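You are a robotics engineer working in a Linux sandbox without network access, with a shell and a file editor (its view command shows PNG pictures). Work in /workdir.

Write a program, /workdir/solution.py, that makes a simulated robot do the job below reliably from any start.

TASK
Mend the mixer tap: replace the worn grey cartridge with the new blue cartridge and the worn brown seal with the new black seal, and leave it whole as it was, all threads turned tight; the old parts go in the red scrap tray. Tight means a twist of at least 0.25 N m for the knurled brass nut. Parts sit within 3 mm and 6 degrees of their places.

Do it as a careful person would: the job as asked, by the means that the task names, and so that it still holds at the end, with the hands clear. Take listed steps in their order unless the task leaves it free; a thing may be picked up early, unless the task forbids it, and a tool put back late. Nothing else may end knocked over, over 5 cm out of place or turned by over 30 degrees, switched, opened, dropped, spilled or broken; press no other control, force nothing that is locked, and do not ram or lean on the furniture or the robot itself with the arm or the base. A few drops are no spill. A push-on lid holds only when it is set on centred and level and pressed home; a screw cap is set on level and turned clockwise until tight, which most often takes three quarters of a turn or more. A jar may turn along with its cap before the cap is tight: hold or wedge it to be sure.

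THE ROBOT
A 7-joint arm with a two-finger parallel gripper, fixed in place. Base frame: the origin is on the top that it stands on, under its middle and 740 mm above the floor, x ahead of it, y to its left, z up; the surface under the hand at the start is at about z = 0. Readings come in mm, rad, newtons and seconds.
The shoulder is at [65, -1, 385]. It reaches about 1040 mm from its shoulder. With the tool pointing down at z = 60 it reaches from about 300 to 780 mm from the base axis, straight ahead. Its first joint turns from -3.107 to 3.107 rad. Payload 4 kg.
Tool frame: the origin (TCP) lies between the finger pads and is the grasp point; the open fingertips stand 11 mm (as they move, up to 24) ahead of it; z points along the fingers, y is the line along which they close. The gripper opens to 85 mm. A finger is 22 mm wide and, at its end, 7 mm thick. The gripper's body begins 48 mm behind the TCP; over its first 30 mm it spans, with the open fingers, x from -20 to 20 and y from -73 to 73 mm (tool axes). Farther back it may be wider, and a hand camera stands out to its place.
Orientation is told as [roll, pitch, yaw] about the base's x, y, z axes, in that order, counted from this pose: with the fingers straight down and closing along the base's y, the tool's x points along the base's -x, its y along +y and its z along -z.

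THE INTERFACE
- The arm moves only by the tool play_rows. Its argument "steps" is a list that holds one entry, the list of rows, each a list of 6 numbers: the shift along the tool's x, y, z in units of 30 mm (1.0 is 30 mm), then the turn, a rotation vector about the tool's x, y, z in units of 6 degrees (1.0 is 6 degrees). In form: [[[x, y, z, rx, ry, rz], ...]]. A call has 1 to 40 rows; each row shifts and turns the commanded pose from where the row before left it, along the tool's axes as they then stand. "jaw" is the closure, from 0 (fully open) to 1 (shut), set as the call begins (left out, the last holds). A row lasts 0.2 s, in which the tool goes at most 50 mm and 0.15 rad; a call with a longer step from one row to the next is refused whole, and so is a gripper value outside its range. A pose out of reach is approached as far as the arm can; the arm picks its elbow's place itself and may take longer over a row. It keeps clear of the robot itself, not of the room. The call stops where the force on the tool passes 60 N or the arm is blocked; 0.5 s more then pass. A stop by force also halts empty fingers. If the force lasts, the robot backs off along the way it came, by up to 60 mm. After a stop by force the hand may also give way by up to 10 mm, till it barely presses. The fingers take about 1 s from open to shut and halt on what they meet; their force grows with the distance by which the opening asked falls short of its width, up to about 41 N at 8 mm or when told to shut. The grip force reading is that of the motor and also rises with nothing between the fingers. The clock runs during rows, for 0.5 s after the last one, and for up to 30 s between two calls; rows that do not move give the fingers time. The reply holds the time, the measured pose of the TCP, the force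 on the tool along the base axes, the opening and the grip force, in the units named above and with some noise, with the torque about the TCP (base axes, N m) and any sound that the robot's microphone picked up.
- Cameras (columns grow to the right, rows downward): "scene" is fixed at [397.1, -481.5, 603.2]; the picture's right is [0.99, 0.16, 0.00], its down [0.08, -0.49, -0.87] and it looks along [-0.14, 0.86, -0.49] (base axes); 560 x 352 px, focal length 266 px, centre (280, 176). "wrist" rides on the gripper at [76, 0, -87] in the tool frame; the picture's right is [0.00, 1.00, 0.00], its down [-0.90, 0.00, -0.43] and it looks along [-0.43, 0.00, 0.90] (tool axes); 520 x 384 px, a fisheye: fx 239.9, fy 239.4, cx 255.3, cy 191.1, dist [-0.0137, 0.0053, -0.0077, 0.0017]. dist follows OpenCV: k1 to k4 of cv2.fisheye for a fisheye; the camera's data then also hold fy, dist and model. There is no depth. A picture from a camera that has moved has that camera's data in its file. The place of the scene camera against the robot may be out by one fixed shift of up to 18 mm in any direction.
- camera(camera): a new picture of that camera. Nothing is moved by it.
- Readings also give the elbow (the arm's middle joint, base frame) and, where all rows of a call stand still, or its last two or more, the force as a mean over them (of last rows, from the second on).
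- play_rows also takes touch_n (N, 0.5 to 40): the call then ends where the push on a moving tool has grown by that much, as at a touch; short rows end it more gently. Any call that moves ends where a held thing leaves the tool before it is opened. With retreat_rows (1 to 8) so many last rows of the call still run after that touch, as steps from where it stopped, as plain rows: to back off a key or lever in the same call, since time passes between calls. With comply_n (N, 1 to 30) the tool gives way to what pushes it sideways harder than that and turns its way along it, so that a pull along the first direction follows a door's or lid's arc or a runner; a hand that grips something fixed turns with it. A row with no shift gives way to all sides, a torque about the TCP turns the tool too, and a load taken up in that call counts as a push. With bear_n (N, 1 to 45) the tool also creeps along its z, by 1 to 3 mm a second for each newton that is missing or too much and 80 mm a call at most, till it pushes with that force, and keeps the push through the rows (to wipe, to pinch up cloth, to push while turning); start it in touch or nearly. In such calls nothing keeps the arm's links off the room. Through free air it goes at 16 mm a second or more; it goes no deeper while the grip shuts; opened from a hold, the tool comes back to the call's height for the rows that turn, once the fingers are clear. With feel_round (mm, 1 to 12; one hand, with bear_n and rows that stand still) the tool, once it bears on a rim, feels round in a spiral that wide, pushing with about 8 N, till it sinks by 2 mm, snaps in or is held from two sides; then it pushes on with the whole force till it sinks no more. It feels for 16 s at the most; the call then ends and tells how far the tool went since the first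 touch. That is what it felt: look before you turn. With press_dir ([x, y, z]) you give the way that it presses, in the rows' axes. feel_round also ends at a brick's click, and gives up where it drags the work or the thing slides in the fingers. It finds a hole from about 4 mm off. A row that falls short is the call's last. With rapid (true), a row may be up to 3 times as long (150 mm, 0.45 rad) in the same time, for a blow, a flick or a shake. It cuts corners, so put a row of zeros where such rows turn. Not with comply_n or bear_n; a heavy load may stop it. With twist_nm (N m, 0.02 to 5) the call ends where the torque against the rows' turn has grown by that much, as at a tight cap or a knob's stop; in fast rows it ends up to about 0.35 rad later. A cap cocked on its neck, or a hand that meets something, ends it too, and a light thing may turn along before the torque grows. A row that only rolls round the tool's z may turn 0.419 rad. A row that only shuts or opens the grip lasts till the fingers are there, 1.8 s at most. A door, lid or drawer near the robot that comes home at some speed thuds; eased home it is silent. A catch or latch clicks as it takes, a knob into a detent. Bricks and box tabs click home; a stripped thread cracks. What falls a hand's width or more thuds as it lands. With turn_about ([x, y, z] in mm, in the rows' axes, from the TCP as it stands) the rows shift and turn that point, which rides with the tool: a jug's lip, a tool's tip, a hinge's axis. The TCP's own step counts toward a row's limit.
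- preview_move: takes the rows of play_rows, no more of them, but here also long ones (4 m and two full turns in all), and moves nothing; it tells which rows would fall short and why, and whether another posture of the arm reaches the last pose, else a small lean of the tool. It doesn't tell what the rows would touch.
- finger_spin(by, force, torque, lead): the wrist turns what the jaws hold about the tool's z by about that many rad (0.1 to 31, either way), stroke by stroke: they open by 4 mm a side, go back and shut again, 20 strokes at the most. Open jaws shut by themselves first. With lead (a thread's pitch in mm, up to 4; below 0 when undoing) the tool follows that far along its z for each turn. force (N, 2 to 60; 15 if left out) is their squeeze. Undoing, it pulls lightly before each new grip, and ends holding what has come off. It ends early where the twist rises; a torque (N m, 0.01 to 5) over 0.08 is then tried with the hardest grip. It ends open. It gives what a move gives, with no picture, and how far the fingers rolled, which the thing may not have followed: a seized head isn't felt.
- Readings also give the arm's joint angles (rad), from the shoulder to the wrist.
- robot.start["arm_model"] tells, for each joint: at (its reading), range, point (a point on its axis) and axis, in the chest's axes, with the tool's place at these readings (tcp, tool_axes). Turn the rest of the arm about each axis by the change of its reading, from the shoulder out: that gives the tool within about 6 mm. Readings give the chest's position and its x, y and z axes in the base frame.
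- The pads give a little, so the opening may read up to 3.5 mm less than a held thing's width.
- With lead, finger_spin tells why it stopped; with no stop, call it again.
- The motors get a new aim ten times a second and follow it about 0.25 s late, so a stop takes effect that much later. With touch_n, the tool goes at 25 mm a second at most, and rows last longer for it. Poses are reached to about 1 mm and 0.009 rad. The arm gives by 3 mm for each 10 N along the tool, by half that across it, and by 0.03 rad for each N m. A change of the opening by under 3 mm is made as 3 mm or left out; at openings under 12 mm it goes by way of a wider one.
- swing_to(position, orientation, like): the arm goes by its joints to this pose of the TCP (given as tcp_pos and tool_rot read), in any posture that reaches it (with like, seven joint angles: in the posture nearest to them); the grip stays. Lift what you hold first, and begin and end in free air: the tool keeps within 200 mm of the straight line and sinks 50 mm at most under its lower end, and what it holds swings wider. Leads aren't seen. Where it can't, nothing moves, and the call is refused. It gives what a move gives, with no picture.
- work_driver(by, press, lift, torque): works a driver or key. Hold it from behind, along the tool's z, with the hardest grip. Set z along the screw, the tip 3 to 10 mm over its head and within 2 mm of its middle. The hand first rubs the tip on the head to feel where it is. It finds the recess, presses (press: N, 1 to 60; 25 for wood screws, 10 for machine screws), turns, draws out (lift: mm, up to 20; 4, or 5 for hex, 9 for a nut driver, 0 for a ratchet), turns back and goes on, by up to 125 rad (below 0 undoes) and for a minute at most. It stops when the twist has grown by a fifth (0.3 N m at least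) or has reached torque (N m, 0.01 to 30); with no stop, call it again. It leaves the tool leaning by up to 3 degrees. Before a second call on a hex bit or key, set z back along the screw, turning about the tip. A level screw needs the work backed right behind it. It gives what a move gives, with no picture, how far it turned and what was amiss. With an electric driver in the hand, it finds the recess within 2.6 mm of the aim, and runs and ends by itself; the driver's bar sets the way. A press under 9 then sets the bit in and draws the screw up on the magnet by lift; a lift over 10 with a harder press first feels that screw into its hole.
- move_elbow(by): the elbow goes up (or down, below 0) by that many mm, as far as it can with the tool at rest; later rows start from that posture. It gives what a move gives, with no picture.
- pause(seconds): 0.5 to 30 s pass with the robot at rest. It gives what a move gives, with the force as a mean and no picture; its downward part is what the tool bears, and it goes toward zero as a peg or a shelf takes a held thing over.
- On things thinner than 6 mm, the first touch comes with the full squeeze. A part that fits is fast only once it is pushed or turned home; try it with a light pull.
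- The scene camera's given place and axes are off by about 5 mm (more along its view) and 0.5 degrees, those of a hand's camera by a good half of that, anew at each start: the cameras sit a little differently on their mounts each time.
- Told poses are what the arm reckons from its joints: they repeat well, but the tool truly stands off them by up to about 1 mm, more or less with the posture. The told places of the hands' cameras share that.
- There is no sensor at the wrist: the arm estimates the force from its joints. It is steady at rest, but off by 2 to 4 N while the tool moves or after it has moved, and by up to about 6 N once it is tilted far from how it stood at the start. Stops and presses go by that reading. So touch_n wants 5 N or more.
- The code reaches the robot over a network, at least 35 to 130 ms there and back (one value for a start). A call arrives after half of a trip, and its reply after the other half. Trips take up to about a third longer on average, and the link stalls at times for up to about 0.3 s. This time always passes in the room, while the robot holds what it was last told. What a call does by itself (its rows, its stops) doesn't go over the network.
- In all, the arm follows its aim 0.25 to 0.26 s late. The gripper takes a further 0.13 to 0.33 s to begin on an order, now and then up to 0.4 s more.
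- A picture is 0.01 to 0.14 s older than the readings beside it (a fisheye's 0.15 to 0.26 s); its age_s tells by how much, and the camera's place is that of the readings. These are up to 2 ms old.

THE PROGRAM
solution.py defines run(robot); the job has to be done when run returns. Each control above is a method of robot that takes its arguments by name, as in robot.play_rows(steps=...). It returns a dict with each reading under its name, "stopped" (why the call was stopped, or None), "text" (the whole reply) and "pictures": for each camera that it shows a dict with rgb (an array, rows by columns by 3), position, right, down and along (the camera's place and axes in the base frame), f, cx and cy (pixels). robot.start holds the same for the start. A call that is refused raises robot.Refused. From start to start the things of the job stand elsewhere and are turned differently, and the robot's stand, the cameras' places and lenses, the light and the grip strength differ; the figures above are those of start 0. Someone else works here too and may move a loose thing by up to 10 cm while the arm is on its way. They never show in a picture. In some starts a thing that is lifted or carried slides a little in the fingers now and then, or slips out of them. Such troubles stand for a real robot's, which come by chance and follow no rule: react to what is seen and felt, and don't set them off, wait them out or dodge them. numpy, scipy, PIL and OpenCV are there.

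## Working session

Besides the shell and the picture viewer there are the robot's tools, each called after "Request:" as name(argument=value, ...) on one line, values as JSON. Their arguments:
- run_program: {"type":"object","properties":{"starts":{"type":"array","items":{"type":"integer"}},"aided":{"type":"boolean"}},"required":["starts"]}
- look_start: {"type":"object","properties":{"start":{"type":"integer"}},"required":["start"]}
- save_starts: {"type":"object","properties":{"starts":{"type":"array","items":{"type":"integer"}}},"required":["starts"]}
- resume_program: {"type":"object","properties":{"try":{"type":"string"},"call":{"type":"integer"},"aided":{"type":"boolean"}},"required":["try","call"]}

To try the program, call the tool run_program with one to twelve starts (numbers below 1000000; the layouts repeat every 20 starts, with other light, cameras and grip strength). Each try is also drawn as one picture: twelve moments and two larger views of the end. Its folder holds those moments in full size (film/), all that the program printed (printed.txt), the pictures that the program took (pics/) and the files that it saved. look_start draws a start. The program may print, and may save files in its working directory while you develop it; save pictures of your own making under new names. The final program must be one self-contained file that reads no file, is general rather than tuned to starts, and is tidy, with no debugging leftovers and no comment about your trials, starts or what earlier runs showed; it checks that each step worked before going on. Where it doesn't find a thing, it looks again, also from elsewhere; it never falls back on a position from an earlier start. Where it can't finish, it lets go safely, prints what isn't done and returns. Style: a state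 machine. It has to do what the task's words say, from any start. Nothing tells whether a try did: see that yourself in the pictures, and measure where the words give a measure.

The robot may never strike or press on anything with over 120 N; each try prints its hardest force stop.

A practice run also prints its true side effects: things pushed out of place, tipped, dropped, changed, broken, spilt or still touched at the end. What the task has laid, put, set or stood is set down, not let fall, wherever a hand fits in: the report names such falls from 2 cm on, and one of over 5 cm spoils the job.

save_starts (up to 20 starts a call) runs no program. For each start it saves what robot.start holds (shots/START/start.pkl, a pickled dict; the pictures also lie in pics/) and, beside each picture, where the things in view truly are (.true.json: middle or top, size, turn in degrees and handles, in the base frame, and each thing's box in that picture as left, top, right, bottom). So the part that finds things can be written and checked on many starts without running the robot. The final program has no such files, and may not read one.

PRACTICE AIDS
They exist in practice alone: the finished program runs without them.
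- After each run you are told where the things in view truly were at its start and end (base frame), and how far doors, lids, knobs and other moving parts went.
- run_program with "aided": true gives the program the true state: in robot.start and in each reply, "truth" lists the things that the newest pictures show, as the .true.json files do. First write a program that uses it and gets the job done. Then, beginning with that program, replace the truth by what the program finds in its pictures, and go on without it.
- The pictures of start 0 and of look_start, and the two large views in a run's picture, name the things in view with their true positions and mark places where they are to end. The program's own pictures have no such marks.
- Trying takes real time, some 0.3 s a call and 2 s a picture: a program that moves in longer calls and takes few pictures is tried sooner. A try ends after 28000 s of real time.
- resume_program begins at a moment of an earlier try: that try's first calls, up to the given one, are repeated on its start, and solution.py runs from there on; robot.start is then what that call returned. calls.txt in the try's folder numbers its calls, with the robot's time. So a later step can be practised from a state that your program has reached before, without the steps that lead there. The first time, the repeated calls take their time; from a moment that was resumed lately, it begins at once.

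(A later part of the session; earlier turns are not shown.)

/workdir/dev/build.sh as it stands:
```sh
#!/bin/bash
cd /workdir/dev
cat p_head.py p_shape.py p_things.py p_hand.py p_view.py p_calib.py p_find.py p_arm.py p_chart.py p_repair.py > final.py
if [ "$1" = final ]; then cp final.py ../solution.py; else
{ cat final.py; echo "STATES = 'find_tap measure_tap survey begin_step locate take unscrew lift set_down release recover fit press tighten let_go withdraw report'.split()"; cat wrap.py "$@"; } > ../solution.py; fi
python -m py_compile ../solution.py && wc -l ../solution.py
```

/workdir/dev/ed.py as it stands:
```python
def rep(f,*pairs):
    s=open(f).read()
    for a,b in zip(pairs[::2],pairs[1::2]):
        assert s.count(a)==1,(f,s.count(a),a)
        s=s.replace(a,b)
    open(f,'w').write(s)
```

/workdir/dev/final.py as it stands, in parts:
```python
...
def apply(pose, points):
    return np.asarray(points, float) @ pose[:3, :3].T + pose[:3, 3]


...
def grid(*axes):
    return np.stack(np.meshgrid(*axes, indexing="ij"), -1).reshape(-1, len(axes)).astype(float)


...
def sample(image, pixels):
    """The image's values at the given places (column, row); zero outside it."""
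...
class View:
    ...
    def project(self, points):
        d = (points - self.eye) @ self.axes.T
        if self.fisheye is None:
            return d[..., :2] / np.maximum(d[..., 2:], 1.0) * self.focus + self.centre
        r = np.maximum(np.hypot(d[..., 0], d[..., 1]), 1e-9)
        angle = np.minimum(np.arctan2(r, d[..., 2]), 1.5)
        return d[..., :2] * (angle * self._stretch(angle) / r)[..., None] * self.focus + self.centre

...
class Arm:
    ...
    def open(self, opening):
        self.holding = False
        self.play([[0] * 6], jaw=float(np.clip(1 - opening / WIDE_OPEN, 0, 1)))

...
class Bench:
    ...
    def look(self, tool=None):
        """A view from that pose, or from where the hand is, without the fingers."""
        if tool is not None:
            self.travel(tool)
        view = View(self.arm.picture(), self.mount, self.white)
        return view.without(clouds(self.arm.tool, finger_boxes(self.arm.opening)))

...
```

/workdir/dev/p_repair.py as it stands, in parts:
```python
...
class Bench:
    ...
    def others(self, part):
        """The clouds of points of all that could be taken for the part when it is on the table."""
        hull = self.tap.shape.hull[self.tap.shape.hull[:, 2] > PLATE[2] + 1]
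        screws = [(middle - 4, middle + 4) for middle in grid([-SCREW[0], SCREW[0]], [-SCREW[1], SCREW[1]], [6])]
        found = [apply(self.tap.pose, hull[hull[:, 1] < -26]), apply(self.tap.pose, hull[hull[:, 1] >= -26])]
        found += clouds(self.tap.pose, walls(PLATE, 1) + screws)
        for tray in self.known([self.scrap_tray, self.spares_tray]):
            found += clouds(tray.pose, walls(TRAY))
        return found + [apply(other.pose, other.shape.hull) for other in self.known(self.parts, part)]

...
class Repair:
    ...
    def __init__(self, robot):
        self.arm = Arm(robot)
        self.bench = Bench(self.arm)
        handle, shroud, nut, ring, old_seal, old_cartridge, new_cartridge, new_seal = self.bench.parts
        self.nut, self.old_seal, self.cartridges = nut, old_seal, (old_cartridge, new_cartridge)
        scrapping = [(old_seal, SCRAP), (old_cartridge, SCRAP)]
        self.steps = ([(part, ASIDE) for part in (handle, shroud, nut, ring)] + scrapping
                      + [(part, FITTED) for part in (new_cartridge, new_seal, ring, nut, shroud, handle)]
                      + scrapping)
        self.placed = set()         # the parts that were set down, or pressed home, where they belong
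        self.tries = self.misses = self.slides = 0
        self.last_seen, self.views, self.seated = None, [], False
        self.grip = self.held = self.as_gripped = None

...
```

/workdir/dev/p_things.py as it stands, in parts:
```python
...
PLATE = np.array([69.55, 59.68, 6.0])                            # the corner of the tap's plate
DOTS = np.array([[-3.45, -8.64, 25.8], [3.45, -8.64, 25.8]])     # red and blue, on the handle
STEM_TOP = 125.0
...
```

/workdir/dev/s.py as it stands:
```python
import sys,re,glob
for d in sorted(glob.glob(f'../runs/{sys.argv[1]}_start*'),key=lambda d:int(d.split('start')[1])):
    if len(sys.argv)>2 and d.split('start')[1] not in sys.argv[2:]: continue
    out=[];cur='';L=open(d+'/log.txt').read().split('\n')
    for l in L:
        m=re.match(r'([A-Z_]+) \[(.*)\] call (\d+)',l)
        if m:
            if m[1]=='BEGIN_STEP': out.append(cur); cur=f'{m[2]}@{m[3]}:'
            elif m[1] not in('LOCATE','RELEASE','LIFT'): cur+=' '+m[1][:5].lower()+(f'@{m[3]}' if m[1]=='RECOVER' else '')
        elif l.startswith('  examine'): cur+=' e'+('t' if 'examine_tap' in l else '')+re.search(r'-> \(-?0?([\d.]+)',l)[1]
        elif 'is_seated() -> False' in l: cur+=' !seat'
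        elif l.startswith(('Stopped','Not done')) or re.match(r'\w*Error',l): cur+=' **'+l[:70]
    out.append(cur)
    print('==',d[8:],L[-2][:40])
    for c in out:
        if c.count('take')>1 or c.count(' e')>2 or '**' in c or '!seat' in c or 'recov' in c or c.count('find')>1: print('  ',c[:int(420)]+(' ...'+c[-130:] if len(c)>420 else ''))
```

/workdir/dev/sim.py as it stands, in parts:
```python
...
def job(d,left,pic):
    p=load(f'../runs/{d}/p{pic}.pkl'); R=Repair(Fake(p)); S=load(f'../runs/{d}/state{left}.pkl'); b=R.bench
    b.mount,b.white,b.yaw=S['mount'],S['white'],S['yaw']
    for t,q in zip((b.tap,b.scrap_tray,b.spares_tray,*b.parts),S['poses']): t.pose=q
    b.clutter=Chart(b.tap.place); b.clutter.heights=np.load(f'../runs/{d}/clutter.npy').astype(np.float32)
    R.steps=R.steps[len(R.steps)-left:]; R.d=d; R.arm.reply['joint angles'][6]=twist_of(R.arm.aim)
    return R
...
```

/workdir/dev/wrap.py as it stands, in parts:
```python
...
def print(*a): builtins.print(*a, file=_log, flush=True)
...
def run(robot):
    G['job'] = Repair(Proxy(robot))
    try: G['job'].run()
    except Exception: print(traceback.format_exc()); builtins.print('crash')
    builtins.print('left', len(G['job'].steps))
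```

```bash
cd /workdir/dev; cat > lint.py <<'E'
import ast,sys,builtins,symtable,re
src=open(sys.argv[1]).read(); tab=symtable.symtable(src,'f','exec')
top={s.get_name() for s in tab.get_symbols() if s.is_assigned() or s.is_imported() or s.is_namespace()}
used=set()
def walk(t):
    for s in t.get_symbols():
        if s.is_referenced() and (s.is_global() or t is tab):
            used.add(s.get_name())
            if s.get_name() not in top and not hasattr(builtins,s.get_name()): print('UNDEFINED',s.get_name(),'in',t.get_name())
        if t.get_type()=='function' and s.is_local() and s.is_assigned() and not s.is_referenced() and s.get_name()!='_' and not any(s.get_name() in [x.get_name() for x in c.get_symbols()] for c in t.get_children()): print('unused local',s.get_name(),'in',t.get_name())
    for c in t.get_children(): walk(c)
walk(tab)
print('unused globals',top-used-{'run'})
tree=ast.parse(src); defs=set(); reads=set()
for n in ast.walk(tree):
    if isinstance(n,ast.ClassDef):
        for m in n.body:
            if isinstance(m,ast.FunctionDef): defs.add(m.name)
            elif isinstance(m,ast.AnnAssign): defs.add(m.target.id)
            elif isinstance(m,ast.Assign): defs|={x.id for t in m.targets for x in ast.walk(t) if isinstance(x,ast.Name)}
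    if isinstance(n,ast.Attribute): (defs if isinstance(n.ctx,ast.Store) else reads).add(n.attr)
for n in ast.walk(tree):
    if isinstance(n,ast.Attribute) and ast.unparse(n.value).split('.')[-1] in('self','arm','bench','part','view','chart','thing','shape','grip','tap','tray') and n.attr not in defs: print('NO ATTR',ast.unparse(n),n.lineno)
print('unused attrs',{d for d in defs-reads if not d.startswith('__')})
print('long lines',[i+1 for i,l in enumerate(src.split('\n')) if len(l)>110])
E
echo 'python lint.py final.py' >> build.sh; ./build.sh
cat > w1.py <<'E'
from sim import *
ims=[]
for d in ('023_start4','023_start9','023_start15'):
  pics=sorted(int(os.path.basename(f)[1:-4]) for f in glob.glob(f'../runs/{d}/p*.pkl'))
  R=job(d,14,pics[0])
  for p in pics[3:6:2]:
    v=look(R,p); g=grid(np.arange(-80,80,.4),np.arange(-80,80,.4),[6])
    ims.append(sample(v.pic['rgb'],v.project(apply(R.bench.tap.pose,g))).reshape(400,400,3))
cv2.imwrite('/tmp/a.png',np.vstack([np.hstack(ims[0::2]),np.hstack(ims[1::2])])[...,::-1])
E
ls ../runs | grep 023; python w1.py
```

```text
1724 ../solution.py
unused local foot in outline
unused local pose in misses
unused local colour in candidates
unused local rests in candidates
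unused local yaw in line
unused local offset in set_downs
unused local points in way_to
unused local chart in way_to
UNDEFINED SCREW in others
unused globals set()
unused attrs {'old_seal'}
long lines [551, 676, 817, 991, 1035, 1112, 1157, 1169, 1273, 1275, 1315, 1324, 1357, 1377, 1392, 1396, 1429, 1479, 1544]
023_start10
023_start11
023_start12
023_start13
023_start14
023_start15
023_start16
023_start17
023_start18
023_start19
023_start4
023_start9
```

View /tmp/a.png

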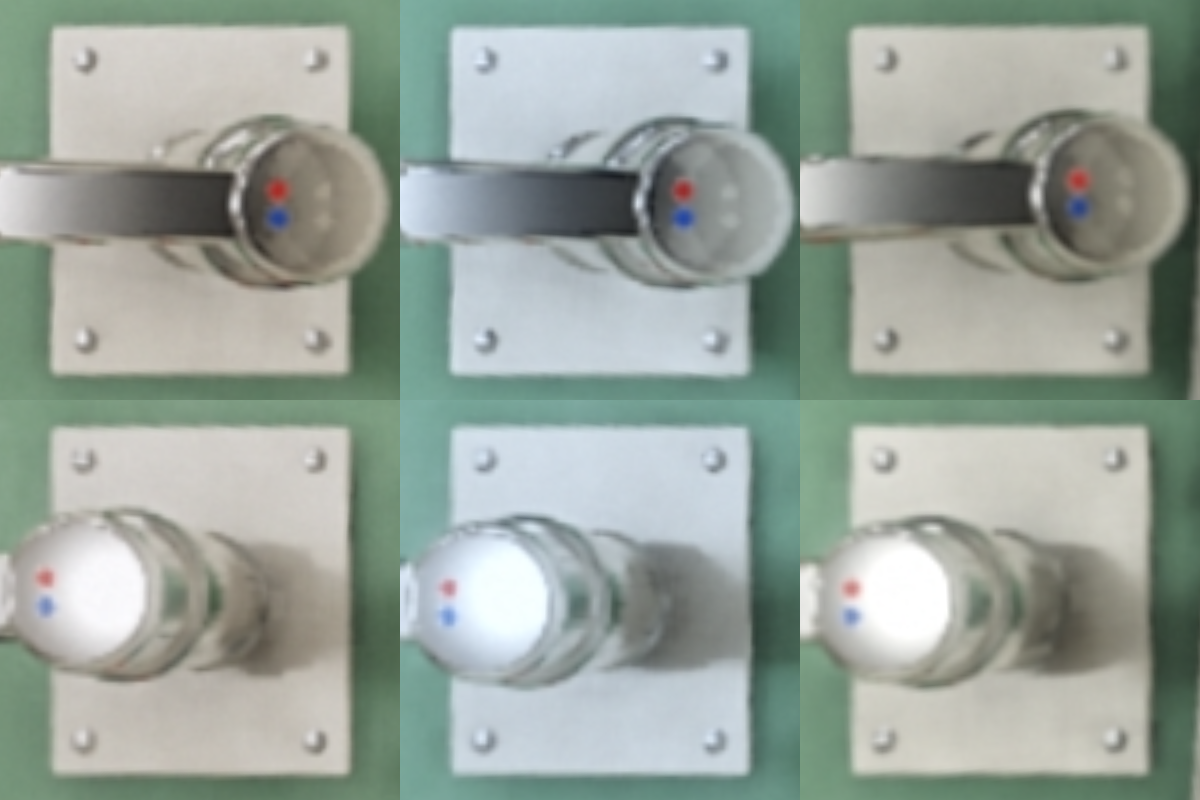

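```bash
cd /workdir/dev; sed -i "/unused local/d" lint.py; python - <<'E'
from ed import rep
rep('p_things.py','DOTS = np','SCREWS = grid([-56, 56], [-46, 46], [6])                         # their heads, on the plate\nDOTS = np')
rep('p_repair.py',"for middle in grid([-SCREW[0], SCREW[0]], [-SCREW[1], SCREW[1]], [6])]","for middle in SCREWS]",
"self.nut, self.old_seal, self.cartridges = nut, old_seal, (old_cartridge, new_cartridge)","self.nut, self.cartridges = nut, (old_cartridge, new_cartridge)")
rep('wrap.py',"builtins.print('crash')","builtins.print('crash', traceback.format_exc()[-300:]); raise")
E
./build.sh
```

```text
1725 ../solution.py
unused globals set()
unused attrs set()
long lines [552, 677, 818, 992, 1036, 1158, 1170, 1274, 1276, 1316, 1325, 1358, 1378, 1393, 1397, 1430, 1480, 1545]
```

Request:
run_program(starts=[4,15,9,10], aided=true)

```text
start 4: the program ran to its end; ended at 1531 s after 853 calls; force stops 0; side effects: none; picture: runs/024_start4/film.png
truly, at the start (base frame, mm): new blue cartridge middle [610.0, 397.0, 40.0], turned -137.0 degrees; new black seal middle [652.0, 437.0, 8.0], turned -137.0 degrees; chrome shroud middle [526.0, 194.0, 87.0], turned -131.0 degrees; mixer handle middle [503.0, 215.0, 119.0], turned -131.0 degrees; red scrap tray top [386.0, 65.0, 4.0], turned -131.0 degrees
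truly, at the end (base frame, mm): new blue cartridge middle [526.0, 194.0, 89.0], turned -134.0 degrees; chrome shroud middle [490.0, 334.0, 19.0], turned -161.0 degrees; mixer handle middle [619.0, 299.0, 13.0], turned -132.0 degrees; knurled brass nut middle [526.0, 194.0, 90.0], turned 36.0 degrees; worn grey cartridge middle [364.0, 59.0, 40.0], turned -131.0 degrees; worn brown seal middle [409.0, 70.0, 8.0], turned -131.0 degrees; red scrap tray top [386.0, 65.0, 4.0], turned -131.0 degrees; tap leaflet middle [759.0, 108.0, 133.0], turned -142.0 degrees; red scrap tray middle [386.0, 65.0, 8.0], turned -131.0 degrees; spares tray middle [631.0, 418.0, 8.0], turned -137.0 degrees
left 5

start 15: the program ran to its end; ended at 373 s after 257 calls; force stops 0; side effects: none; picture: runs/024_start15/film.png
truly, at the start (base frame, mm): new blue cartridge middle [170.0, -235.0, 40.0], turned -69.0 degrees; new black seal middle [150.0, -181.0, 8.0], turned -69.0 degrees; chrome shroud middle [401.0, -294.0, 87.0], turned -51.0 degrees; mixer handle middle [376.0, -313.0, 119.0], turned -51.0 degrees; red scrap tray top [504.0, -454.0, 4.0], turned -51.0 degrees; spares tray middle [160.0, -207.0, 8.0], turned -69.0 degrees
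truly, at the end (base frame, mm): new blue cartridge middle [401.0, -294.0, 89.0], turned -50.0 degrees; new black seal middle [150.0, -181.0, 8.0], turned -69.0 degrees; pressure ring middle [242.0, -318.0, 4.0], turned 39.0 degrees; chrome shroud middle [277.0, -394.0, 19.0], turned -51.0 degrees; mixer handle middle [307.0, -242.0, 13.0], turned 9.0 degrees; knurled brass nut middle [356.0, -460.0, 16.0], turned -47.0 degrees; worn grey cartridge middle [492.0, -415.0, 40.0], turned -51.0 degrees; spares tray middle [160.0, -207.0, 8.0], turned -69.0 degrees; tap leaflet middle [509.0, -138.0, 133.0], turned -55.0 degrees
left 7

start 9: the program ran to its end; ended at 794 s after 517 calls; force stops 0; side effects: none; picture: runs/024_start9/film.png
truly, at the start (base frame, mm): new blue cartridge middle [132.0, 354.0, 40.0], turned 9.0 degrees; new black seal middle [75.0, 345.0, 8.0], turned 9.0 degrees; chrome shroud middle [204.0, 538.0, 87.0], turned 42.0 degrees; mixer handle middle [226.0, 515.0, 119.0], turned 42.0 degrees; red scrap tray top [358.0, 651.0, 4.0], turned 42.0 degrees; basin mixer box middle [-333.0, 400.0, 30.0], turned 45.0 degrees; spares tray middle [102.0, 349.0, 8.0], turned 9.0 degrees; tap leaflet middle [69.0, 727.0, 133.0], turned 56.0 degrees
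truly, at the end (base frame, mm): chrome shroud middle [204.0, 538.0, 87.0], turned 43.0 degrees; mixer handle middle [226.0, 515.0, 119.0], turned 42.0 degrees; worn grey cartridge middle [347.0, 608.0, 40.0], turned 42.0 degrees; worn brown seal middle [335.0, 648.0, 8.0], turned 46.0 degrees; red scrap tray top [359.0, 652.0, 4.0], turned 42.0 degrees; red scrap tray middle [359.0, 652.0, 8.0], turned 42.0 degrees; tap leaflet middle [69.0, 727.0, 133.0], turned 56.0 degrees
left 0

start 10: the program ran to its end; ended at 544 s after 333 calls; force stops 0; side effects: none; picture: runs/024_start10/film.png
truly, at the start (base frame, mm): new blue cartridge middle [412.0, 22.0, 40.0], turned -19.0 degrees; new black seal middle [357.0, 41.0, 8.0], turned -19.0 degrees; chrome shroud middle [554.0, 164.0, 87.0], turned -6.0 degrees; mixer handle middle [551.0, 132.0, 119.0], turned -6.0 degrees; red scrap tray top [741.0, 124.0, 4.0], turned -6.0 degrees; spares tray middle [384.0, 32.0, 8.0], turned -19.0 degrees; red scrap tray middle [741.0, 124.0, 8.0], turned -6.0 degrees
truly, at the end (base frame, mm): new blue cartridge middle [592.0, -20.0, 36.0], turned 73.0 degrees; pressure ring middle [355.0, 185.0, 4.0], turned 25.0 degrees; chrome shroud middle [537.0, 5.0, 19.0], turned -6.0 degrees; mixer handle middle [450.0, 134.0, 13.0], turned 54.0 degrees; knurled brass nut middle [660.0, 31.0, 16.0], turned -6.0 degrees; worn grey cartridge middle [756.0, 111.0, 40.0], turned -7.0 degrees; red scrap tray top [741.0, 124.0, 4.0], turned -6.0 degrees; basin mixer box middle [94.0, 473.0, 30.0], turned -3.0 degrees; spares tray middle [383.0, 32.0, 8.0], turned -19.0 degrees
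left 7
```

```bash
cd /workdir/dev; python s.py 024
```

```text
== 024_start4 Not done: nut fitted; shroud fitted; han
   nut@318: e.37 take fit tight take unscr fit tight take unscr fit tight take unscr **Stopped: the nut does not come off. let_g withd repor **Not done: nut fitted; shroud fitted; handle fitted.
== 024_start9 The tap is mended.
== 024_start10 Not done: new seal fitted; pressure ring
   new seal@249: e.62 take fit set_d e.16 e.09 e.12 e.08 e.24 **Stopped: the hand does not get to where it is needed. let_g withd repor **Not done: new seal fitted; pressure ring fitted; nut fitted; shroud fi
== 024_start15 Not done: new seal fitted; pressure ring
   new seal@249: e.58 take **Stopped: there is no room to grip the new seal. let_g withd repor **Not done: new seal fitted; pressure ring fitted; nut fitted; shroud fi
```

```bash
cd /workdir/runs; for d in 024_* 022_start1?; do echo $d $(stat -c %y $d/log.txt | cut -c12-19) $(stat -c %y $d/solution.py | cut -c12-19); done; stat -c %y ../solution.py; awk '/TIGHTEN/{c++} c==1' 024_start4/log.txt | head -70 | cut -c1-200
```

```text
024_start10 22:58:49 22:45:11
024_start15 22:53:59 22:45:10
024_start4 23:33:06 22:45:11
024_start9 23:06:15 22:45:11
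022_start10 21:18:06 21:07:23
022_start11 22:32:57 21:07:41
022_start15 21:34:44 21:07:42
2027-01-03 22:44:49.911863221 +0000
TIGHTEN [nut] call 343 t 507.2
    .344 play_ 1 {'jaw': 0.31} t 508.4 [  0.5   0.  104. ] L0.3 F [-0.4, -1.0, 0.8] Tz 0.12 w 58.9 q [0.1 0.6 2.1] 
    .345 play_ 1  t 509.2 [  0.5   0.  104. ] L0.3 F [-0.4, -0.8, 0.7] Tz 0.11 w 58.9 q [0.1 0.6 2.1] 
    .346 play_ 1  t 510.0 [  0.5   0.  104. ] L0.3 F [-0.4, -1.0, 0.7] Tz 0.12 w 58.9 q [0.1 0.6 2.1] 
    .347 play_ 1 {'jaw': 1.0} t 511.9 [  0.5   0.  104.1] L0.3 F [-0.3, -0.7, 0.8] Tz 0.11 w 44.8 q [0.1 0.6 2.1] 
    .348 play_ 11 {'twist_nm': 0.4} t 515.6 [ -0.    0.3 103.3] L0.1 F [-1.5, -1.3, 0.0] Tz 0.14 w 44.8 q [ 1.1  1.1 -0.3] 
    .349 play_ 1 {'jaw': 0.31} t 517.0 [ -0.    0.3 103.3] L0.1 F [-1.3, -0.6, 0.2] Tz 0.1 w 58.9 q [ 1.1  1.1 -0.3] 
    .350 play_ 8  t 520.7 [ -0.2   0.7 103.2] L0.2 F [-1.5, -0.4, 0.3] Tz -0.03 w 58.9 q [-0.1  0.7  1.9] 
    .351 play_ 1  t 521.5 [ -0.2   0.7 103.1] L0.2 F [-1.6, -0.7, 0.2] Tz -0.02 w 58.9 q [-0.1  0.7  1.9] 
    .352 play_ 1 {'jaw': 1.0} t 523.4 [  0.1   0.6 103.3] L0.2 F [-1.7, -0.5, 0.7] Tz -0.03 w 44.8 q [-0.1  0.7  1.9] 
    .353 play_ 11 {'twist_nm': 0.4} t 527.9 [  0.2  -0.1 102.7] L0.2 F [-4.1, 1.0, -0.7] Tz 0.08 w 44.8 q [ 0.8  0.9 -0.4] 
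    .354 play_ 1 {'jaw': 0.31} t 529.8 [  0.1  -0.2 102.8] L0.2 F [-1.9, -1.3, -1.6] Tz 0.08 w 58.9 q [ 0.8  0.9 -0.4] 
    .355 play_ 8  t 532.8 [  0.3   0.5 102.2] L0.1 F [-0.5, -0.4, -0.1] Tz 0.13 w 58.9 q [-0.3  0.7  1.8] 
    .356 play_ 1  t 533.6 [ -0.1   0.9 102.6] L0.3 F [-0.7, -0.3, -0.3] Tz 0.1 w 58.9 q [-0.3  0.7  1.8] 
    .357 play_ 1 {'jaw': 1.0} t 535.5 [  0.1   0.9 102.7] L0.2 F [0.2, -2.5, -0.3] Tz 0.12 w 44.8 q [-0.3  0.7  1.8] 
    .358 play_ 11 {'twist_nm': 0.4} t 538.5 [  0.1  -0.2 102. ] L0.2 F [-4.1, -2.6, 1.1] Tz 0.18 w 44.8 q [ 0.6  0.8 -0.6] 
    .359 play_ 1 {'jaw': 0.31} t 539.9 [  0.1  -0.2 102. ] L0.4 F [-1.6, 0.1, 0.1] Tz 0.09 w 58.9 q [ 0.6  0.8 -0.6] 
    .360 play_ 8  t 542.9 [  0.    0.9 101.8] L0.2 F [-1.1, -0.6, -0.7] Tz 0.0 w 58.9 q [-0.3  0.7  1.7] 
    .361 play_ 1  t 543.7 [ -0.3   0.2 101.8] L0.2 F [-1.6, -0.5, 0.0] Tz -0.02 w 58.9 q [-0.3  0.7  1.7] 
    .362 play_ 1 {'jaw': 1.0} t 545.6 [  0.2   0.2 101.9] L0.1 F [-1.9, -0.6, -0.1] Tz -0.03 w 44.8 q [-0.3  0.7  1.7] 
    .363 play_ 11 {'twist_nm': 0.4} t 549.0 [  0.1   0.5 101.1] L0.1 F [-2.0, -0.7, 0.4] Tz 0.04 w 44.8 q [ 0.5  0.7 -0.7] 
    .364 play_ 1 {'jaw': 0.31} t 550.4 [  0.1   0.5 101.1] L0.1 F [-2.1, -0.4, 0.3] Tz 0.07 w 58.9 q [ 0.4  0.7 -0.7] 
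    .365 play_ 8  t 553.5 [ -0.3  -0.2 101.2] L0.2 F [-1.4, -0.4, 0.3] Tz 0.01 w 58.9 q [-0.4  0.7  1.6] 
    .366 play_ 1  t 554.4 [  0.   -0.  101.9] L0.3 F [-2.0, -0.4, 0.2] Tz -0.1 w 58.9 q [-0.4  0.7  1.6] 
    .367 play_ 1  t 555.1 [  0.1   0.  100.8] L0.3 F [-1.7, -0.5, 0.3] Tz -0.07 w 58.9 q [-0.4  0.7  1.6] 
    .368 play_ 1 {'jaw': 1.0} t 557.0 [  0.2  -0.  101.1] L0.3 F [-0.6, -1.0, -0.5] Tz -0.09 w 44.8 q [-0.4  0.7  1.6] 
    .369 play_ 11 {'twist_nm': 0.4} t 561.4 [  0.2   0.5 100.3] L0.1 F [-2.3, -0.4, 0.8] Tz 0.01 w 44.8 q [ 0.4  0.7 -0.7] 
    .370 play_ 1 {'jaw': 0.31} t 562.6 [ -0.2   0.1 100.2] L0.1 F [-1.5, -1.0, -0.6] Tz 0.12 w 58.9 q [ 0.4  0.7 -0.7] 
    .371 play_ 8  t 565.6 [ -0.4  -0.1 100.4] L0.1 F [-0.3, -1.3, -0.3] Tz -0.03 w 58.9 q [-0.4  0.7  1.6] 
    .372 play_ 1  t 566.4 [ -0.1  -0.  100.6] L0.2 F [-1.4, -1.5, -0.7] Tz -0.04 w 58.9 q [-0.4  0.7  1.6] 
    .373 play_ 1 {'jaw': 1.0} t 568.2 [  0.1   0.  100.7] L0.2 F [-0.7, -0.2, -0.8] Tz -0.05 w 44.8 q [-0.4  0.7  1.6] 
    .374 play_ 11 {'twist_nm': 0.4} t 572.1 [ 0.4  0.6 99.6] L0.3 F [-1.8, -1.3, -0.3] Tz 0.18 w 44.8 q [ 0.4  0.7 -0.7] 
    .375 play_ 1 {'jaw': 0.31} t 573.5 [-0.3 -0.3 99.5] L0.0 F [-1.3, -0.4, 0.1] Tz 0.09 w 58.9 q [ 0.4  0.7 -0.7] 
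    .376 play_ 8  t 576.5 [ 0.   0.3 99. ] L0.1 F [-1.6, -0.5, -0.6] Tz 0.17 w 58.9 q [-0.4  0.7  1.6] 
    .377 play_ 1  t 577.3 [ 0.1  0.7 99.4] L0.1 F [-2.0, -0.6, -0.5] Tz 0.16 w 58.9 q [-0.4  0.7  1.6] 
    .378 play_ 1 {'jaw': 1.0} t 579.2 [ 0.1  0.7 99.5] L0.1 F [-1.8, -1.2, 1.0] Tz 0.13 w 44.8 q [-0.4  0.7  1.6] 
    .379 play_ 11 {'twist_nm': 0.4} t 582.2 [ 0.2  0.1 98.7] L0.2 F [-0.6, -1.2, -1.2] Tz 0.02 w 44.8 q [ 0.4  0.7 -0.7] 
    .380 play_ 1 {'jaw': 0.31} t 583.4 [ 0.2  0.1 98.6] L0.3 F [-0.9, -0.8, -1.1] Tz -0.01 w 58.9 q [ 0.4  0.7 -0.7] 
    .381 play_ 8  t 586.4 [-0.3  0.1 97.9] L0.3 F [-0.2, -0.2, 0.5] Tz -0.09 w 58.9 q [-0.4  0.7  1.6] 
    .382 play_ 1  t 587.2 [-0.4 -0.1 98.6] L0.3 F [0.3, -0.3, 0.2] Tz -0.11 w 58.9 q [-0.4  0.7  1.6] 
    .383 play_ 1 {'jaw': 1.0} t 589.1 [ 0.  -0.  98.7] L0.1 F [0.3, 0.2, 1.5] Tz -0.11 w 44.8 q [-0.4  0.7  1.6] 
    .384 play_ 11 {'twist_nm': 0.4} t 593.9 [ 0.1  0.5 97.8] L0.2 F [-0.5, -0.3, 1.6] Tz -0.03 w 44.8 q [ 0.4  0.7 -0.7] 
    .385 play_ 1 {'jaw': 0.31} t 595.0 [ 0.1  0.6 97.7] L0.2 F [-0.2, -0.6, -0.1] Tz -0.02 w 58.9 q [ 0.4  0.7 -0.7] 
    .386 play_ 8  t 598.0 [ 0.  -0.2 97.3] L0.0 F [-0.3, -1.3, -0.5] Tz 0.05 w 58.9 q [-0.4  0.7  1.6] 
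    .387 play_ 1  t 598.8 [ 0.1 -0.2 98.7] L0.0 F [-0.9, -1.3, -0.6] Tz 0.0 w 58.9 q [-0.4  0.7  1.6] 
    .388 play_ 1 {'jaw': 1.0} t 600.7 [ 0.2 -0.3 98.7] L0.0 F [-0.7, -0.7, -0.5] Tz 0.07 w 44.8 q [-0.4  0.7  1.6] 
    .389 play_ 36 {'twist_nm': 0.9} t 610.1 [-0.  -0.6 98.4] L0.2 F [-1.0, -0.6, -1.3] Tz 0.47 w 44.1 q [-0.4  0.7  1.4] 
    .390 play_ 1 {'jaw': 0.31} t 611.5 [-0.  -0.6 98.5] L0.2 F [-1.1, -1.3, -1.9] Tz 0.06 w 59.3 q [-0.4  0.7  1.4] 
    .391 play_ 1  t 612.3 [-0.3  0.1 98.4] L0.3 F [-1.3, 0.4, -0.5] Tz 0.08 w 59.3 q [-0.4  0.7  1.6] 
    .392 play_ 1 {'jaw': 1.0} t 614.2 [ 0.2  0.1 98.3] L0.1 F [-0.4, 0.3, 0.6] Tz 0.06 w 44.8 q [-0.4  0.7  1.6] 
    .393 play_ 11 {'twist_nm': 0.4} t 615.2 [ 0.1  0.  98.3] L0.2 F [-1.9, -0.1, -1.0] Tz -0.01 w 44.1 q [-0.4  0.7  1.5] stopped in row 2: the torque grew by the amount asked; the commanded p
    .394 play_ 1 {'jaw': 0.31} t 616.4 [ 0.2  0.  98.2] L0.2 F [-1.3, -0.3, -1.0] Tz 0.06 w 59.3 q [-0.4  0.7  1.5] 
    .395 play_ 1  t 617.2 [-0.2  0.1 98.6] L0.1 F [-2.8, -1.4, -0.1] Tz -0.08 w 59.3 q [-0.4  0.7  1.6] 
    .396 play_ 1  t 618.0 [-0.2  0.3 97.5] L0.1 F [-2.7, -1.3, 0.5] Tz -0.01 w 59.3 q [-0.4  0.7  1.6] 
    .397 play_ 1 {'jaw': 1.0} t 619.9 [-0.   0.2 98. ] L0.2 F [-2.8, -2.2, 0.3] Tz -0.02 w 44.8 q [-0.4  0.7  1.6] 
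    .398 play_ 36 {'twist_nm': 0.9} t 630.1 [-0.2 -0.1 97.7] L0.3 F [-1.7, -0.1, 0.9] Tz 0.35 w 44.1 q [-0.4  0.7  1.4] 
    .399 play_ 1 {'jaw': 0.31} t 631.3 [-0.2 -0.1 97.7] L0.3 F [-2.1, 0.7, -1.3] Tz 0.17 w 59.3 q [-0.4  0.7  1.4] 
    .400 play_ 1  t 632.1 [-0.3  0.3 97.9] L0.2 F [-1.5, -0.9, -0.9] Tz 0.14 w 59.3 q [-0.4  0.7  1.6] 
    .401 play_ 1 {'jaw': 1.0} t 634.1 [ 0.1  0.5 97.8] L0.1 F [-0.9, -1.0, 0.4] Tz 0.1 w 44.8 q [-0.4  0.7  1.6] 
    .402 play_ 11 {'twist_nm': 0.4} t 635.1 [-0.   0.  97.7] L0.0 F [-0.4, 0.0, -0.2] Tz -0.01 w 44.5 q [-0.4  0.7  1.5] stopped in row 2: the torque grew by the amount asked; the commanded p
    .403 play_ 1 {'jaw': 0.31} t 636.3 [-0.   0.  97.7] L0.0 F [0.2, -0.4, -0.3] Tz 0.06 w 58.9 q [-0.4  0.7  1.5] 
    .404 play_ 1  t 637.0 [ 0.6  1.1 97.8] L0.0 F [-1.4, -0.4, -0.8] Tz -0.01 w 58.9 q [-0.4  0.7  1.6] 
    .405 play_ 1  t 637.9 [ 0.4  0.7 97.7] L0.0 F [-1.4, -0.5, -0.8] Tz 0.0 w 58.9 q [-0.4  0.7  1.6] 
    .406 play_ 1 {'jaw': 1.0} t 639.7 [ 0.3  0.7 97.9] L0.1 F [-1.3, -1.1, 0.8] Tz -0.1 w 44.8 q [-0.4  0.7  1.6] 
    .407 play_ 36 {'twist_nm': 0.9} t 649.5 [-0.   0.5 97.8] L0.3 F [0.3, -0.6, -0.4] Tz 0.33 w 44.1 q [-0.4  0.7  1.4] 
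    .408 play_ 1 {'jaw': 0.31} t 651.1 [ 0.1  0.5 97.9] L0.1 F [-0.3, -0.1, -1.6] Tz 0.05 w 59.3 q [-0.4  0.7  1.4] 
    .409 play_ 1  t 651.9 [-0.1  1.  98.4] L0.0 F [-1.7, -1.2, 0.3] Tz -0.01 w 59.3 q [-0.4  0.7  1.6] 
    .410 play_ 1  t 652.7 [ 0.3 -0.3 98.2] L0.0 F [-0.7, -1.8, -0.1] Tz -0.03 w 59.3 q [-0.4  0.7  1.6] 
    .411 play_ 1 {'jaw': 1.0} t 654.6 [ 0.2  0.2 98.2] L0.1 F [-1.5, -2.5, 0.9] Tz -0.01 w 44.8 q [-0.4  0.7  1.6] 
    .412 play_ 11 {'twist_nm': 0.4} t 655.6 [ 0.1 -0.1 98.2] L0.2 F [-0.3, -1.2, 0.5] Tz -0.08 w 44.5 q [-0.4  0.7  1.5] stopped in row 2: the torque grew by the amount asked; the commanded p
```

```bash
cd /workdir/runs; awk '/BEGIN_STEP \[new seal/{c++} c==1' 024_start10/log.txt | head -48 | cut -c1-220
```

```text
BEGIN_STEP [new seal] call 249 t 408.8
LOCATE [new seal] call 249 t 408.8
    .250 play_ 1 {'jaw': 0.0} t 409.8 [  0.   -0.3 169.9] L0.2 F [0.1, -0.3, -0.7] Tz -0.01 w 84.9 q [ 0.1  0.8 -1.9] 
    .251 play_ 7  t 411.9 [-182.5  -38.1   82.6] L0.2 F [0.2, 1.9, 0.2] Tz 0.06 w 84.9 q [ 0.1  0.2 -1.9] 
    .252 play_ 1  t 412.7 [-181.5  -38.2   82.8] L0.2 F [0.3, 2.0, 0.0] Tz 0.06 w 84.9 q [ 0.1  0.2 -1.9] 
    T [-182.2 -142.8    8. ] tilt 0 yaw -19.0 [4.0, 12.0]
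    .254 play_ 4  t 414.3 [-181.5 -152.6   82.3] L0.2 F [0.0, 1.6, 0.2] Tz -0.08 w 84.9 q [ 0.   0.1 -1.7] 
    .255 play_ 1  t 415.1 [-181.2 -152.4   82.3] L0.2 F [-0.1, 1.7, 0.3] Tz -0.09 w 84.9 q [ 0.   0.1 -1.7] 
    T [-182.2 -142.8    8. ] tilt 0 yaw -19.0 [4.0, 12.0]
   L[follow_tray] spares tray 0.38 <[-155.6 -149.2    0. ] tilt 0 yaw 167>
  follow_tray(spares tray) -> 0.81 p256 0.1s
  examine(new seal) -> (0.62 <[-182.4 -142.8    1.7] tilt 0 yaw 6>) p256 0.7s
  truth - mine [0.1 0.  2.8] tilt 0 yaw -19.0 0
TAKE [new seal] call 256 t 415.1
  choose_grip() -> Grip<[-182.3 -142.8   28.1] tilt 180 yaw -90> w33 up[0. 0. 1.] p256 0.2s
    .257 play_ 1 {'jaw': 0.45} t 417.5 [-180.5 -152.7   82.3] L0.2 F [-0.3, 1.2, -0.5] Tz -0.04 w 46.7 q [ 0.   0.1 -1.7] 
    .258 play_ 1  t 418.3 [-182.3 -144.    67.7] L0.1 F [1.1, -1.6, 0.5] Tz 0.15 w 46.7 q [ 0.   0.  -1.7] 
    .259 play_ 1  t 419.1 [-182.3 -143.3   67.9] L0.2 F [0.5, -1.2, 0.5] Tz 0.14 w 46.7 q [ 0.   0.  -1.7] 
    .260 play_ 1  t 419.9 [-182.3 -143.3   67.8] L0.2 F [0.5, -1.1, 0.4] Tz 0.15 w 46.7 q [ 0.   0.  -1.7] 
    T [-182.2 -142.8    8. ] tilt 0 yaw -19.0 [4.0, 12.0]
   L[take] new seal 0.50 <[-182.2 -142.9    1.7] tilt 0 yaw 6>
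    .262 play_ 8 {'touch_n': 12} t 422.5 [-182.5 -143.    27.9] L0.1 F [1.0, 1.3, 0.8] Tz 0.04 w 46.7 q [-0.  -0.1 -1.7] 
    .263 play_ 1 {'jaw': 1.0} t 423.9 [-182.5 -143.    28.1] L0.1 F [1.3, 1.6, 1.4] Tz 0.02 w 16.1 q [-0.  -0.1 -1.7] 
LIFT [new seal] call 263 t 423.9
    .264 play_ 1  t 424.7 [-182.5 -143.    28.1] L0.1 F [1.3, 1.6, 1.2] Tz 0.02 w 16.1 q [-0.  -0.1 -1.7] 
    T [-182.2 -142.8    8. ] tilt 0 yaw -21.0 [4.0, 12.0]
  fit_in_hand() -> ([-0.17, 0.12, 0.0] 0.40) p265 0.1s
FIT [new seal] call 265 t 424.7
    .266 play_ 21  t 429.7 [ -0.3   0.3 157.8] L0.0 F [0.4, -0.3, 0.2] Tz 0.11 w 16.1 q [ 0.1  0.8 -1.9] 
    .267 play_ 1  t 430.5 [ -0.4   0.2 158.2] L0.0 F [0.5, -0.3, 0.3] Tz 0.11 w 16.1 q [ 0.1  0.8 -1.9] 
    T [ -0.5   0.5 137. ] tilt 0 yaw -21.0 [133.0, 141.0]
  fit_in_hand() -> ([0.7, 0.15, 0.0] 0.33) p268 0.1s
    .269 play_ 18 {'touch_n': 10} t 432.5 [ -1.    0.8 150.3] L0.1 F [-1.4, 0.2, 2.1] Tz 0.1 w 16.1 q [ 0.1  0.8 -1.9] stopped in row 6: the force on the tool changed by as much as was aske
    .270 play_ 3 {'bear_n': 15.0, 'feel_round': 2} t 438.3 [  1.1  -0.7 129.3] L1.2 F [-2.3, -2.0, 0.8] Tz 0.12 w 32.0 q [ 0.1  0.8 -1.9] the tool went since the first touch: [1.3, -1.6, -21.1] | stopped in row 3: it san
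    .271 play_ 8 {'touch_n': 10} t 439.6 [  1.6  -1.2 129.2] L1.3 F [-2.3, -2.0, 0.5] Tz 0.11 w 32.0 q [ 0.1  0.8 -1.9] stopped in row 4: the force on the tool changed by as much as was aske
    .272 play_ 3 {'bear_n': 15.0, 'feel_round': 3} t 456.8 [ -1.4  -0.5 128.2] L1.9 F [1.7, -5.5, 9.0] Tz 0.0 w 32.0 q [ 0.1  0.7 -1.9] the tool went since the first touch: [-3.1, 0.9, -1.1]
    .273 play_ 8 {'touch_n': 10} t 458.5 [ -1.    0.1 123.5] L2.4 F [0.1, -1.1, 1.1] Tz 0.15 w 32.0 q [ 0.1  0.7 -1.9] stopped in row 5: the force on the tool changed by as much as was aske
    .274 play_ 3 {'bear_n': 15.0, 'feel_round': 4} t 475.6 [  0.1   0.5 122. ] L1.9 F [-5.8, -3.8, 8.2] Tz -0.01 w 32.0 q [ 0.1  0.7 -1.8] the tool went since the first touch: [0.7, 0.3, -1.3]
    .275 play_ 1  t 476.4 [  0.1   0.7 122. ] L1.9 F [-3.0, -2.7, 2.3] Tz 0.0 w 32.0 q [ 0.1  0.7 -1.8] 
    .276 play_ 7  t 478.4 [ -0.4   1.6 155.4] L2.4 F [0.3, 0.1, 0.0] Tz 0.17 w 32.0 q [ 0.1  0.7 -1.8] 
SET_DOWN [new seal] call 276 t 478.4
    .277 play_ 20  t 483.4 [  72.4 -196.8   59.1] L2.0 F [-9.7, -1.8, 46.8] Tz 0.1 w 33.1 q [-0.   0.6 -1.1] 
    .278 play_ 13 {'touch_n': 7} t 484.7 [  74.  -197.7   59.5] L1.9 F [-0.9, -0.7, 1.3] Tz -0.06 w 33.1 q [-0.   0.6 -1.1] stopped in row 4: the force on the tool changed by as much as was aske
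RELEASE [new seal] call 278 t 484.7
    .279 play_ 1 {'jaw': 0.45} t 486.1 [  73.7 -197.2   58.4] L1.9 F [0.4, 0.6, -0.6] Tz -0.01 w 47.6 q [-0.   0.6 -1.1] 
    .280 play_ 2  t 487.1 [  73.1 -198.1   75.5] L2.0 F [0.1, 0.4, -1.8] Tz -0.19 w 47.6 q [-0.   0.6 -1.1] 
LOCATE [new seal] call 280 t 487.1
    .281 play_ 1 {'jaw': 0.0} t 488.7 [  73.4 -197.9   75.7] L2.0 F [0.2, 0.4, -1.5] Tz -0.19 w 85.1 q [-0.   0.6 -1.1] 
```

```bash
cd /workdir/runs; for d in 024_start9 024_start4 022_start10; do echo == $d; awk '/^FIT \[new seal/{c++} /BEGIN_STEP/{if(c)exit} c>=1' $d/log.txt | head -24 | sed 's/q \[[^]]*\]//' | cut -c1-200; done; echo;  awk '/^TIGHTEN/{c++} /^PRESS/{if(c)exit} c>=1' 024_start9/log.txt | grep -A1 "0.9}" | sed 's/q \[[^]]*\]//' | cut -c1-170; grep -A1 "twist_nm': 0.9}" 024_start4/log.txt | grep -o "Tz [-0-9.]*" | paste - - | tr '\n' ';'
```

```text
== 024_start9
FIT [new seal] call 263 t 416.2
    .264 play_ 20  t 421.1 [  0.5   0.9 158.4] L0.2 F [-0.4, 0.6, 1.3] Tz 0.01 w 15.7  
    .265 play_ 1  t 421.9 [  0.3   0.9 158.8] L0.2 F [-0.4, 0.6, 1.1] Tz 0.02 w 15.7  
    T [ -0.7  -0.9 137. ] tilt 0 yaw 8.0 [133.0, 141.0]
  fit_in_hand() -> ([1.48, -0.24, 0.0] 0.31) p266 0.1s
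    .267 play_ 1  t 422.9 [ -0.2  -0.  157.7] L0.3 F [-1.2, 0.5, 1.4] Tz 0.0 w 15.7  
    .268 play_ 18 {'touch_n': 10} t 424.9 [  0.7  -0.1 150.2] L0.5 F [-1.7, 1.0, -0.5] Tz 0.1 w 15.7  stopped in row 6: the force on the tool changed by as much as was aske
    .269 play_ 3 {'bear_n': 15.0, 'feel_round': 2} t 431.4 [ -0.3   1.4 107.4] L0.2 F [-0.7, -0.3, 0.0] Tz 0.05 w 32.8  the tool went since the first touch: [-1.0, -0.7, -40.4] | stopped in row 3: it 
    .270 play_ 1 {'touch_n': 10} t 432.2 [ -0.3   1.4 107.4] L0.1 F [-0.9, -1.1, 2.0] Tz 0.03 w 32.8  
PRESS [new seal] call 270 t 432.2
    .271 play_ 1 {'jaw': 0.45} t 433.4 [ -0.5   1.2 106.2] L0.1 F [-1.0, -0.9, 0.2] Tz -0.01 w 46.8  
    .272 play_ 4  t 434.9 [ -0.4   0.5 145.2] L0.2 F [1.0, 0.0, 0.3] Tz -0.12 w 46.8  
    .273 play_ 1 {'jaw': 0.71} t 436.1 [ -0.5   0.5 144.8] L0.2 F [1.2, 0.5, 0.0] Tz -0.1 w 24.8  
    .274 play_ 13 {'touch_n': 10} t 439.4 [  0.1  -0.  115.8] L0.1 F [-1.8, -0.7, 2.2] Tz -0.16 w 24.8  stopped in row 13: the force on the tool changed by as much as was ask
    .275 play_ 8 {'bear_n': 30.0} t 441.6 [  0.9  -0.1 115.4] L0.3 F [-2.8, -10.3, 29.8] Tz -0.12 w 25.9  
    .276 play_ 8 {'bear_n': 45.0} t 443.9 [  1.4   0.2 115.4] L0.4 F [-4.5, -16.4, 45.3] Tz -0.06 w 26.5  
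    .277 play_ 5  t 444.9 [  1.1   0.5 116. ] L0.6 F [-1.7, -2.4, 3.1] Tz -0.06 w 23.6  stopped in row 2: the held thing left the tool; the commanded pose is 
    .278 play_ 5  t 446.5 [  2.2  -0.4 133. ] L0.2 F [-1.6, 0.3, -0.5] Tz 0.01 w 23.6  
    .279 play_ 1  t 447.3 [  2.2  -0.3 134.5] L0.2 F [-1.3, 0.6, 0.6] Tz 0.05 w 23.6  
    .280 play_ 1 {'jaw': 0.0} t 449.1 [  2.1  -0.5 134.4] L0.2 F [-1.4, 0.5, 0.3] Tz 0.01 w 85.1  
    .281 play_ 3  t 450.3 [ -0.5   0.2 170.3] L0.2 F [-1.2, 1.3, -0.9] Tz -0.05 w 85.1  
LOCATE [new seal] call 281 t 450.3
    .282 play_ 1 {'jaw': 0.0} t 451.2 [ -0.3   0.1 169.8] L0.2 F [-1.2, 1.1, -0.9] Tz -0.06 w 85.1  
    .283 swing   t 452.0 [ -0.3   0.1 169.8] L0.2 F [-1.2, 1.1, -0.9] Tz -0.03 w 85.1  
== 024_start4
FIT [new seal] call 262 t 396.0
    .263 play_ 22  t 401.2 [  1.1  -1.4 158.3] L0.2 F [-1.6, 0.7, 0.1] Tz 0.13 w 16.0  
    .264 play_ 1  t 402.0 [  0.9  -1.4 158.6] L0.2 F [-1.6, 0.6, 0.0] Tz 0.15 w 16.0  
    T [  0.3  -0.8 137. ] tilt 3 yaw 180.0 [132.0, 143.0]
  fit_in_hand() -> ([0.35, -0.04, 0.0] 0.32) p265 0.1s
    .266 play_ 1  t 403.2 [  1.1  -0.4 158. ] L0.3 F [-2.2, -0.3, -1.0] Tz 0.1 w 16.0  
    .267 play_ 1  t 404.0 [ -0.1  -1.4 158.7] L0.2 F [-2.0, -0.5, -0.2] Tz 0.12 w 16.0  
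    .268 play_ 1  t 404.9 [ -0.2  -0.7 158.4] L0.2 F [-2.7, -0.8, 0.0] Tz 0.0 w 16.0  
    .269 play_ 18 {'touch_n': 10} t 408.2 [ -0.3   0.2 127.3] L0.2 F [-2.5, -1.6, -0.9] Tz 0.13 w 31.9  stopped in row 14: the force on the tool changed by as much as was ask
    .270 play_ 3 {'bear_n': 15.0, 'feel_round': 2} t 417.0 [ -0.1  -0.  107.6] L0.2 F [-2.0, -1.5, 1.2] Tz 0.15 w 31.9  the tool went since the first touch: [-0.8, -0.4, -19.5] | stopped in row 3: it 
    .271 play_ 1 {'touch_n': 10} t 417.8 [ -0.1  -0.  107.6] L0.2 F [-2.5, -1.7, 3.7] Tz 0.13 w 31.9  
PRESS [new seal] call 271 t 417.8
    .272 play_ 1 {'jaw': 0.45} t 419.0 [ -0.2   0.2 106.4] L0.2 F [-2.2, -1.2, 0.9] Tz 0.22 w 47.1  
    .273 play_ 4  t 420.4 [  0.1   0.3 145.5] L0.3 F [-1.1, -0.7, -1.2] Tz 0.12 w 47.1  
    .274 play_ 1 {'jaw': 0.71} t 421.6 [  0.4   0.  145.4] L0.2 F [-0.5, -0.8, -1.3] Tz 0.17 w 25.1  
    .275 play_ 13 {'touch_n': 10} t 424.9 [  0.1   0.  114.7] L0.2 F [-2.5, -1.3, 1.2] Tz 0.1 w 25.1  stopped in row 13: the force on the tool changed by as much as was ask
    .276 play_ 8 {'bear_n': 30.0} t 427.1 [ -1.1  -0.1 114.2] L0.2 F [-9.8, -3.1, 28.9] Tz 0.05 w 26.2  
    .277 play_ 3  t 428.5 [ -1.7   0.4 114.7] L0.2 F [-1.3, -0.4, 2.4] Tz -0.04 w 25.1  stopped in row 3: the held thing left the tool; the commanded pose is 
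    .278 play_ 3  t 429.7 [ -0.6  -0.1 125.8] L0.1 F [-1.1, -0.4, -0.1] Tz -0.11 w 25.1  
    .279 play_ 1  t 430.4 [ -0.6  -0.1 127.1] L0.1 F [-1.5, -0.8, -0.7] Tz -0.13 w 25.1  
    .280 play_ 1 {'jaw': 0.0} t 432.1 [ -0.8  -0.1 127.1] L0.1 F [-1.6, -0.9, -0.9] Tz -0.12 w 85.1  
    .281 play_ 4  t 433.4 [  0.1  -0.4 169.9] L0.1 F [-2.3, -0.3, -1.6] Tz 0.04 w 85.1  
LOCATE [new seal] call 281 t 433.4
    .282 play_ 1 {'jaw': 0.0} t 434.2 [ -0.1  -0.4 169.6] L0.1 F [-2.3, -0.5, -1.7] Tz 0.06 w 85.1  
== 022_start10

    .392 play_ 36 {'twist_nm': 0.9} t 631.5 [-0.4  0.7 98.6] L0.3 F [1.1, 1.9, 0.4] Tz 0.36 w 43.9  
    .393 play_ 1 {'jaw': 0.31} t 632.8 [-0.4  0.7 98.6] L0.3 F [0.3, 1.8, 0.6] Tz -0.05 w 59.2  
--
    .402 play_ 36 {'twist_nm': 0.9} t 648.1 [-0.4 -0.4 98.3] L0.1 F [-2.9, 1.1, 0.2] Tz -0.49 w 43.9  stopped in row 12: the torque grew by the amount asked; the commande
    .403 play_ 1 {'jaw': 0.31} t 649.3 [-0.4 -0.4 98.2] L0.1 F [-1.2, 1.8, 0.0] Tz -0.1 w 59.2  
Tz 0.47	Tz 0.06;Tz 0.35	Tz 0.17;Tz 0.33	Tz 0.05;Tz 0.37	Tz 0.13;Tz 0.35	Tz 0.14;Tz 0.26	Tz 0.0;Tz 0.31	Tz 0.19;Tz 0.45	Tz 0.04;Tz 0.82	Tz 0.12;Tz 0.37	Tz -0.01;Tz 0.64	Tz 0.21;Tz 0.31	Tz 0.01;Tz 0.25	Tz 0.03;Tz 0.34	Tz -0.03;Tz 0.55	Tz 0.06;Tz 0.56	Tz 0.1;Tz 0.21	Tz 0.22;Tz 0.68	Tz 0.06;
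```

```bash
cd /workdir; grep -l finger_spin runs/*/calls.txt | tr '\n' ' '; grep -h "finger_spin" dev/aided*.py dev/base.py | head; grep -h -i -B0 "spin\|rolled" runs/0[01]*/printed.txt runs/0[01]*/log.txt 2>/dev/null | cut -c1-420 | head -24
```

```text
runs/005_start3/calls.txt runs/006_start3/calls.txt spin t 102.7 p [486.1, 211.8, 99.9] e [0. 0. 0.] rot [0.017, 0.004, -1.716] F [1.3, -0.1, -0.4] T [-0.09, 0.18, -0.03] w 67.2 ff 0.1 
   | joint angles: [0.496, 0.806, 0.052, 1.777, -0.061, 0.545, 1.018] | fingers rolled: -3.142 | strokes: 3
--
spin t 128.6 p [486.4, 212.4, 101.1] e [0. 0. 0.] rot [0.01, 0.009, -1.711] F [0.1, 0.8, -1.7] T [-0.19, -0.02, -0.12] w 67.2 ff 0.1 
   | joint angles: [0.415, 0.81, -0.066, 1.768, 0.089, 0.553, 0.895] | fingers rolled: -3.142 | strokes: 3
--
spin t 154.3 p [486.4, 212.5, 102.3] e [0. 0. 0.] rot [0.016, 0.014, -1.705] F [0.1, -1.0, -2.1] T [0.01, 0.11, 0.01] w 67.2 ff 0.1 
   | joint angles: [0.372, 0.81, -0.131, 1.773, 0.178, 0.548, 0.822] | fingers rolled: -3.142 | strokes: 3
--
spin t 180.9 p [486.3, 213.1, 103.5] e [0. 0. 0.] rot [0.021, 0.014, -1.705] F [0.3, -1.8, 0.5] T [0.3, 0.04, 0.1] w 67.2 ff 0.1 
   | joint angles: [0.349, 0.81, -0.171, 1.777, 0.239, 0.55, 0.766] | fingers rolled: -3.142 | strokes: 3
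--
spin t 206.7 p [486.2, 213.0, 104.5] e [0. 0. 0.] rot [0.021, 0.016, -1.7] F [0.2, -1.0, 0.2] T [0.1, 0.1, -0.05] w 67.2 ff 0.1 
   | joint angles: [0.325, 0.812, -0.208, 1.777, 0.284, 0.557, 0.733] | fingers rolled: -3.142 | strokes: 3
```

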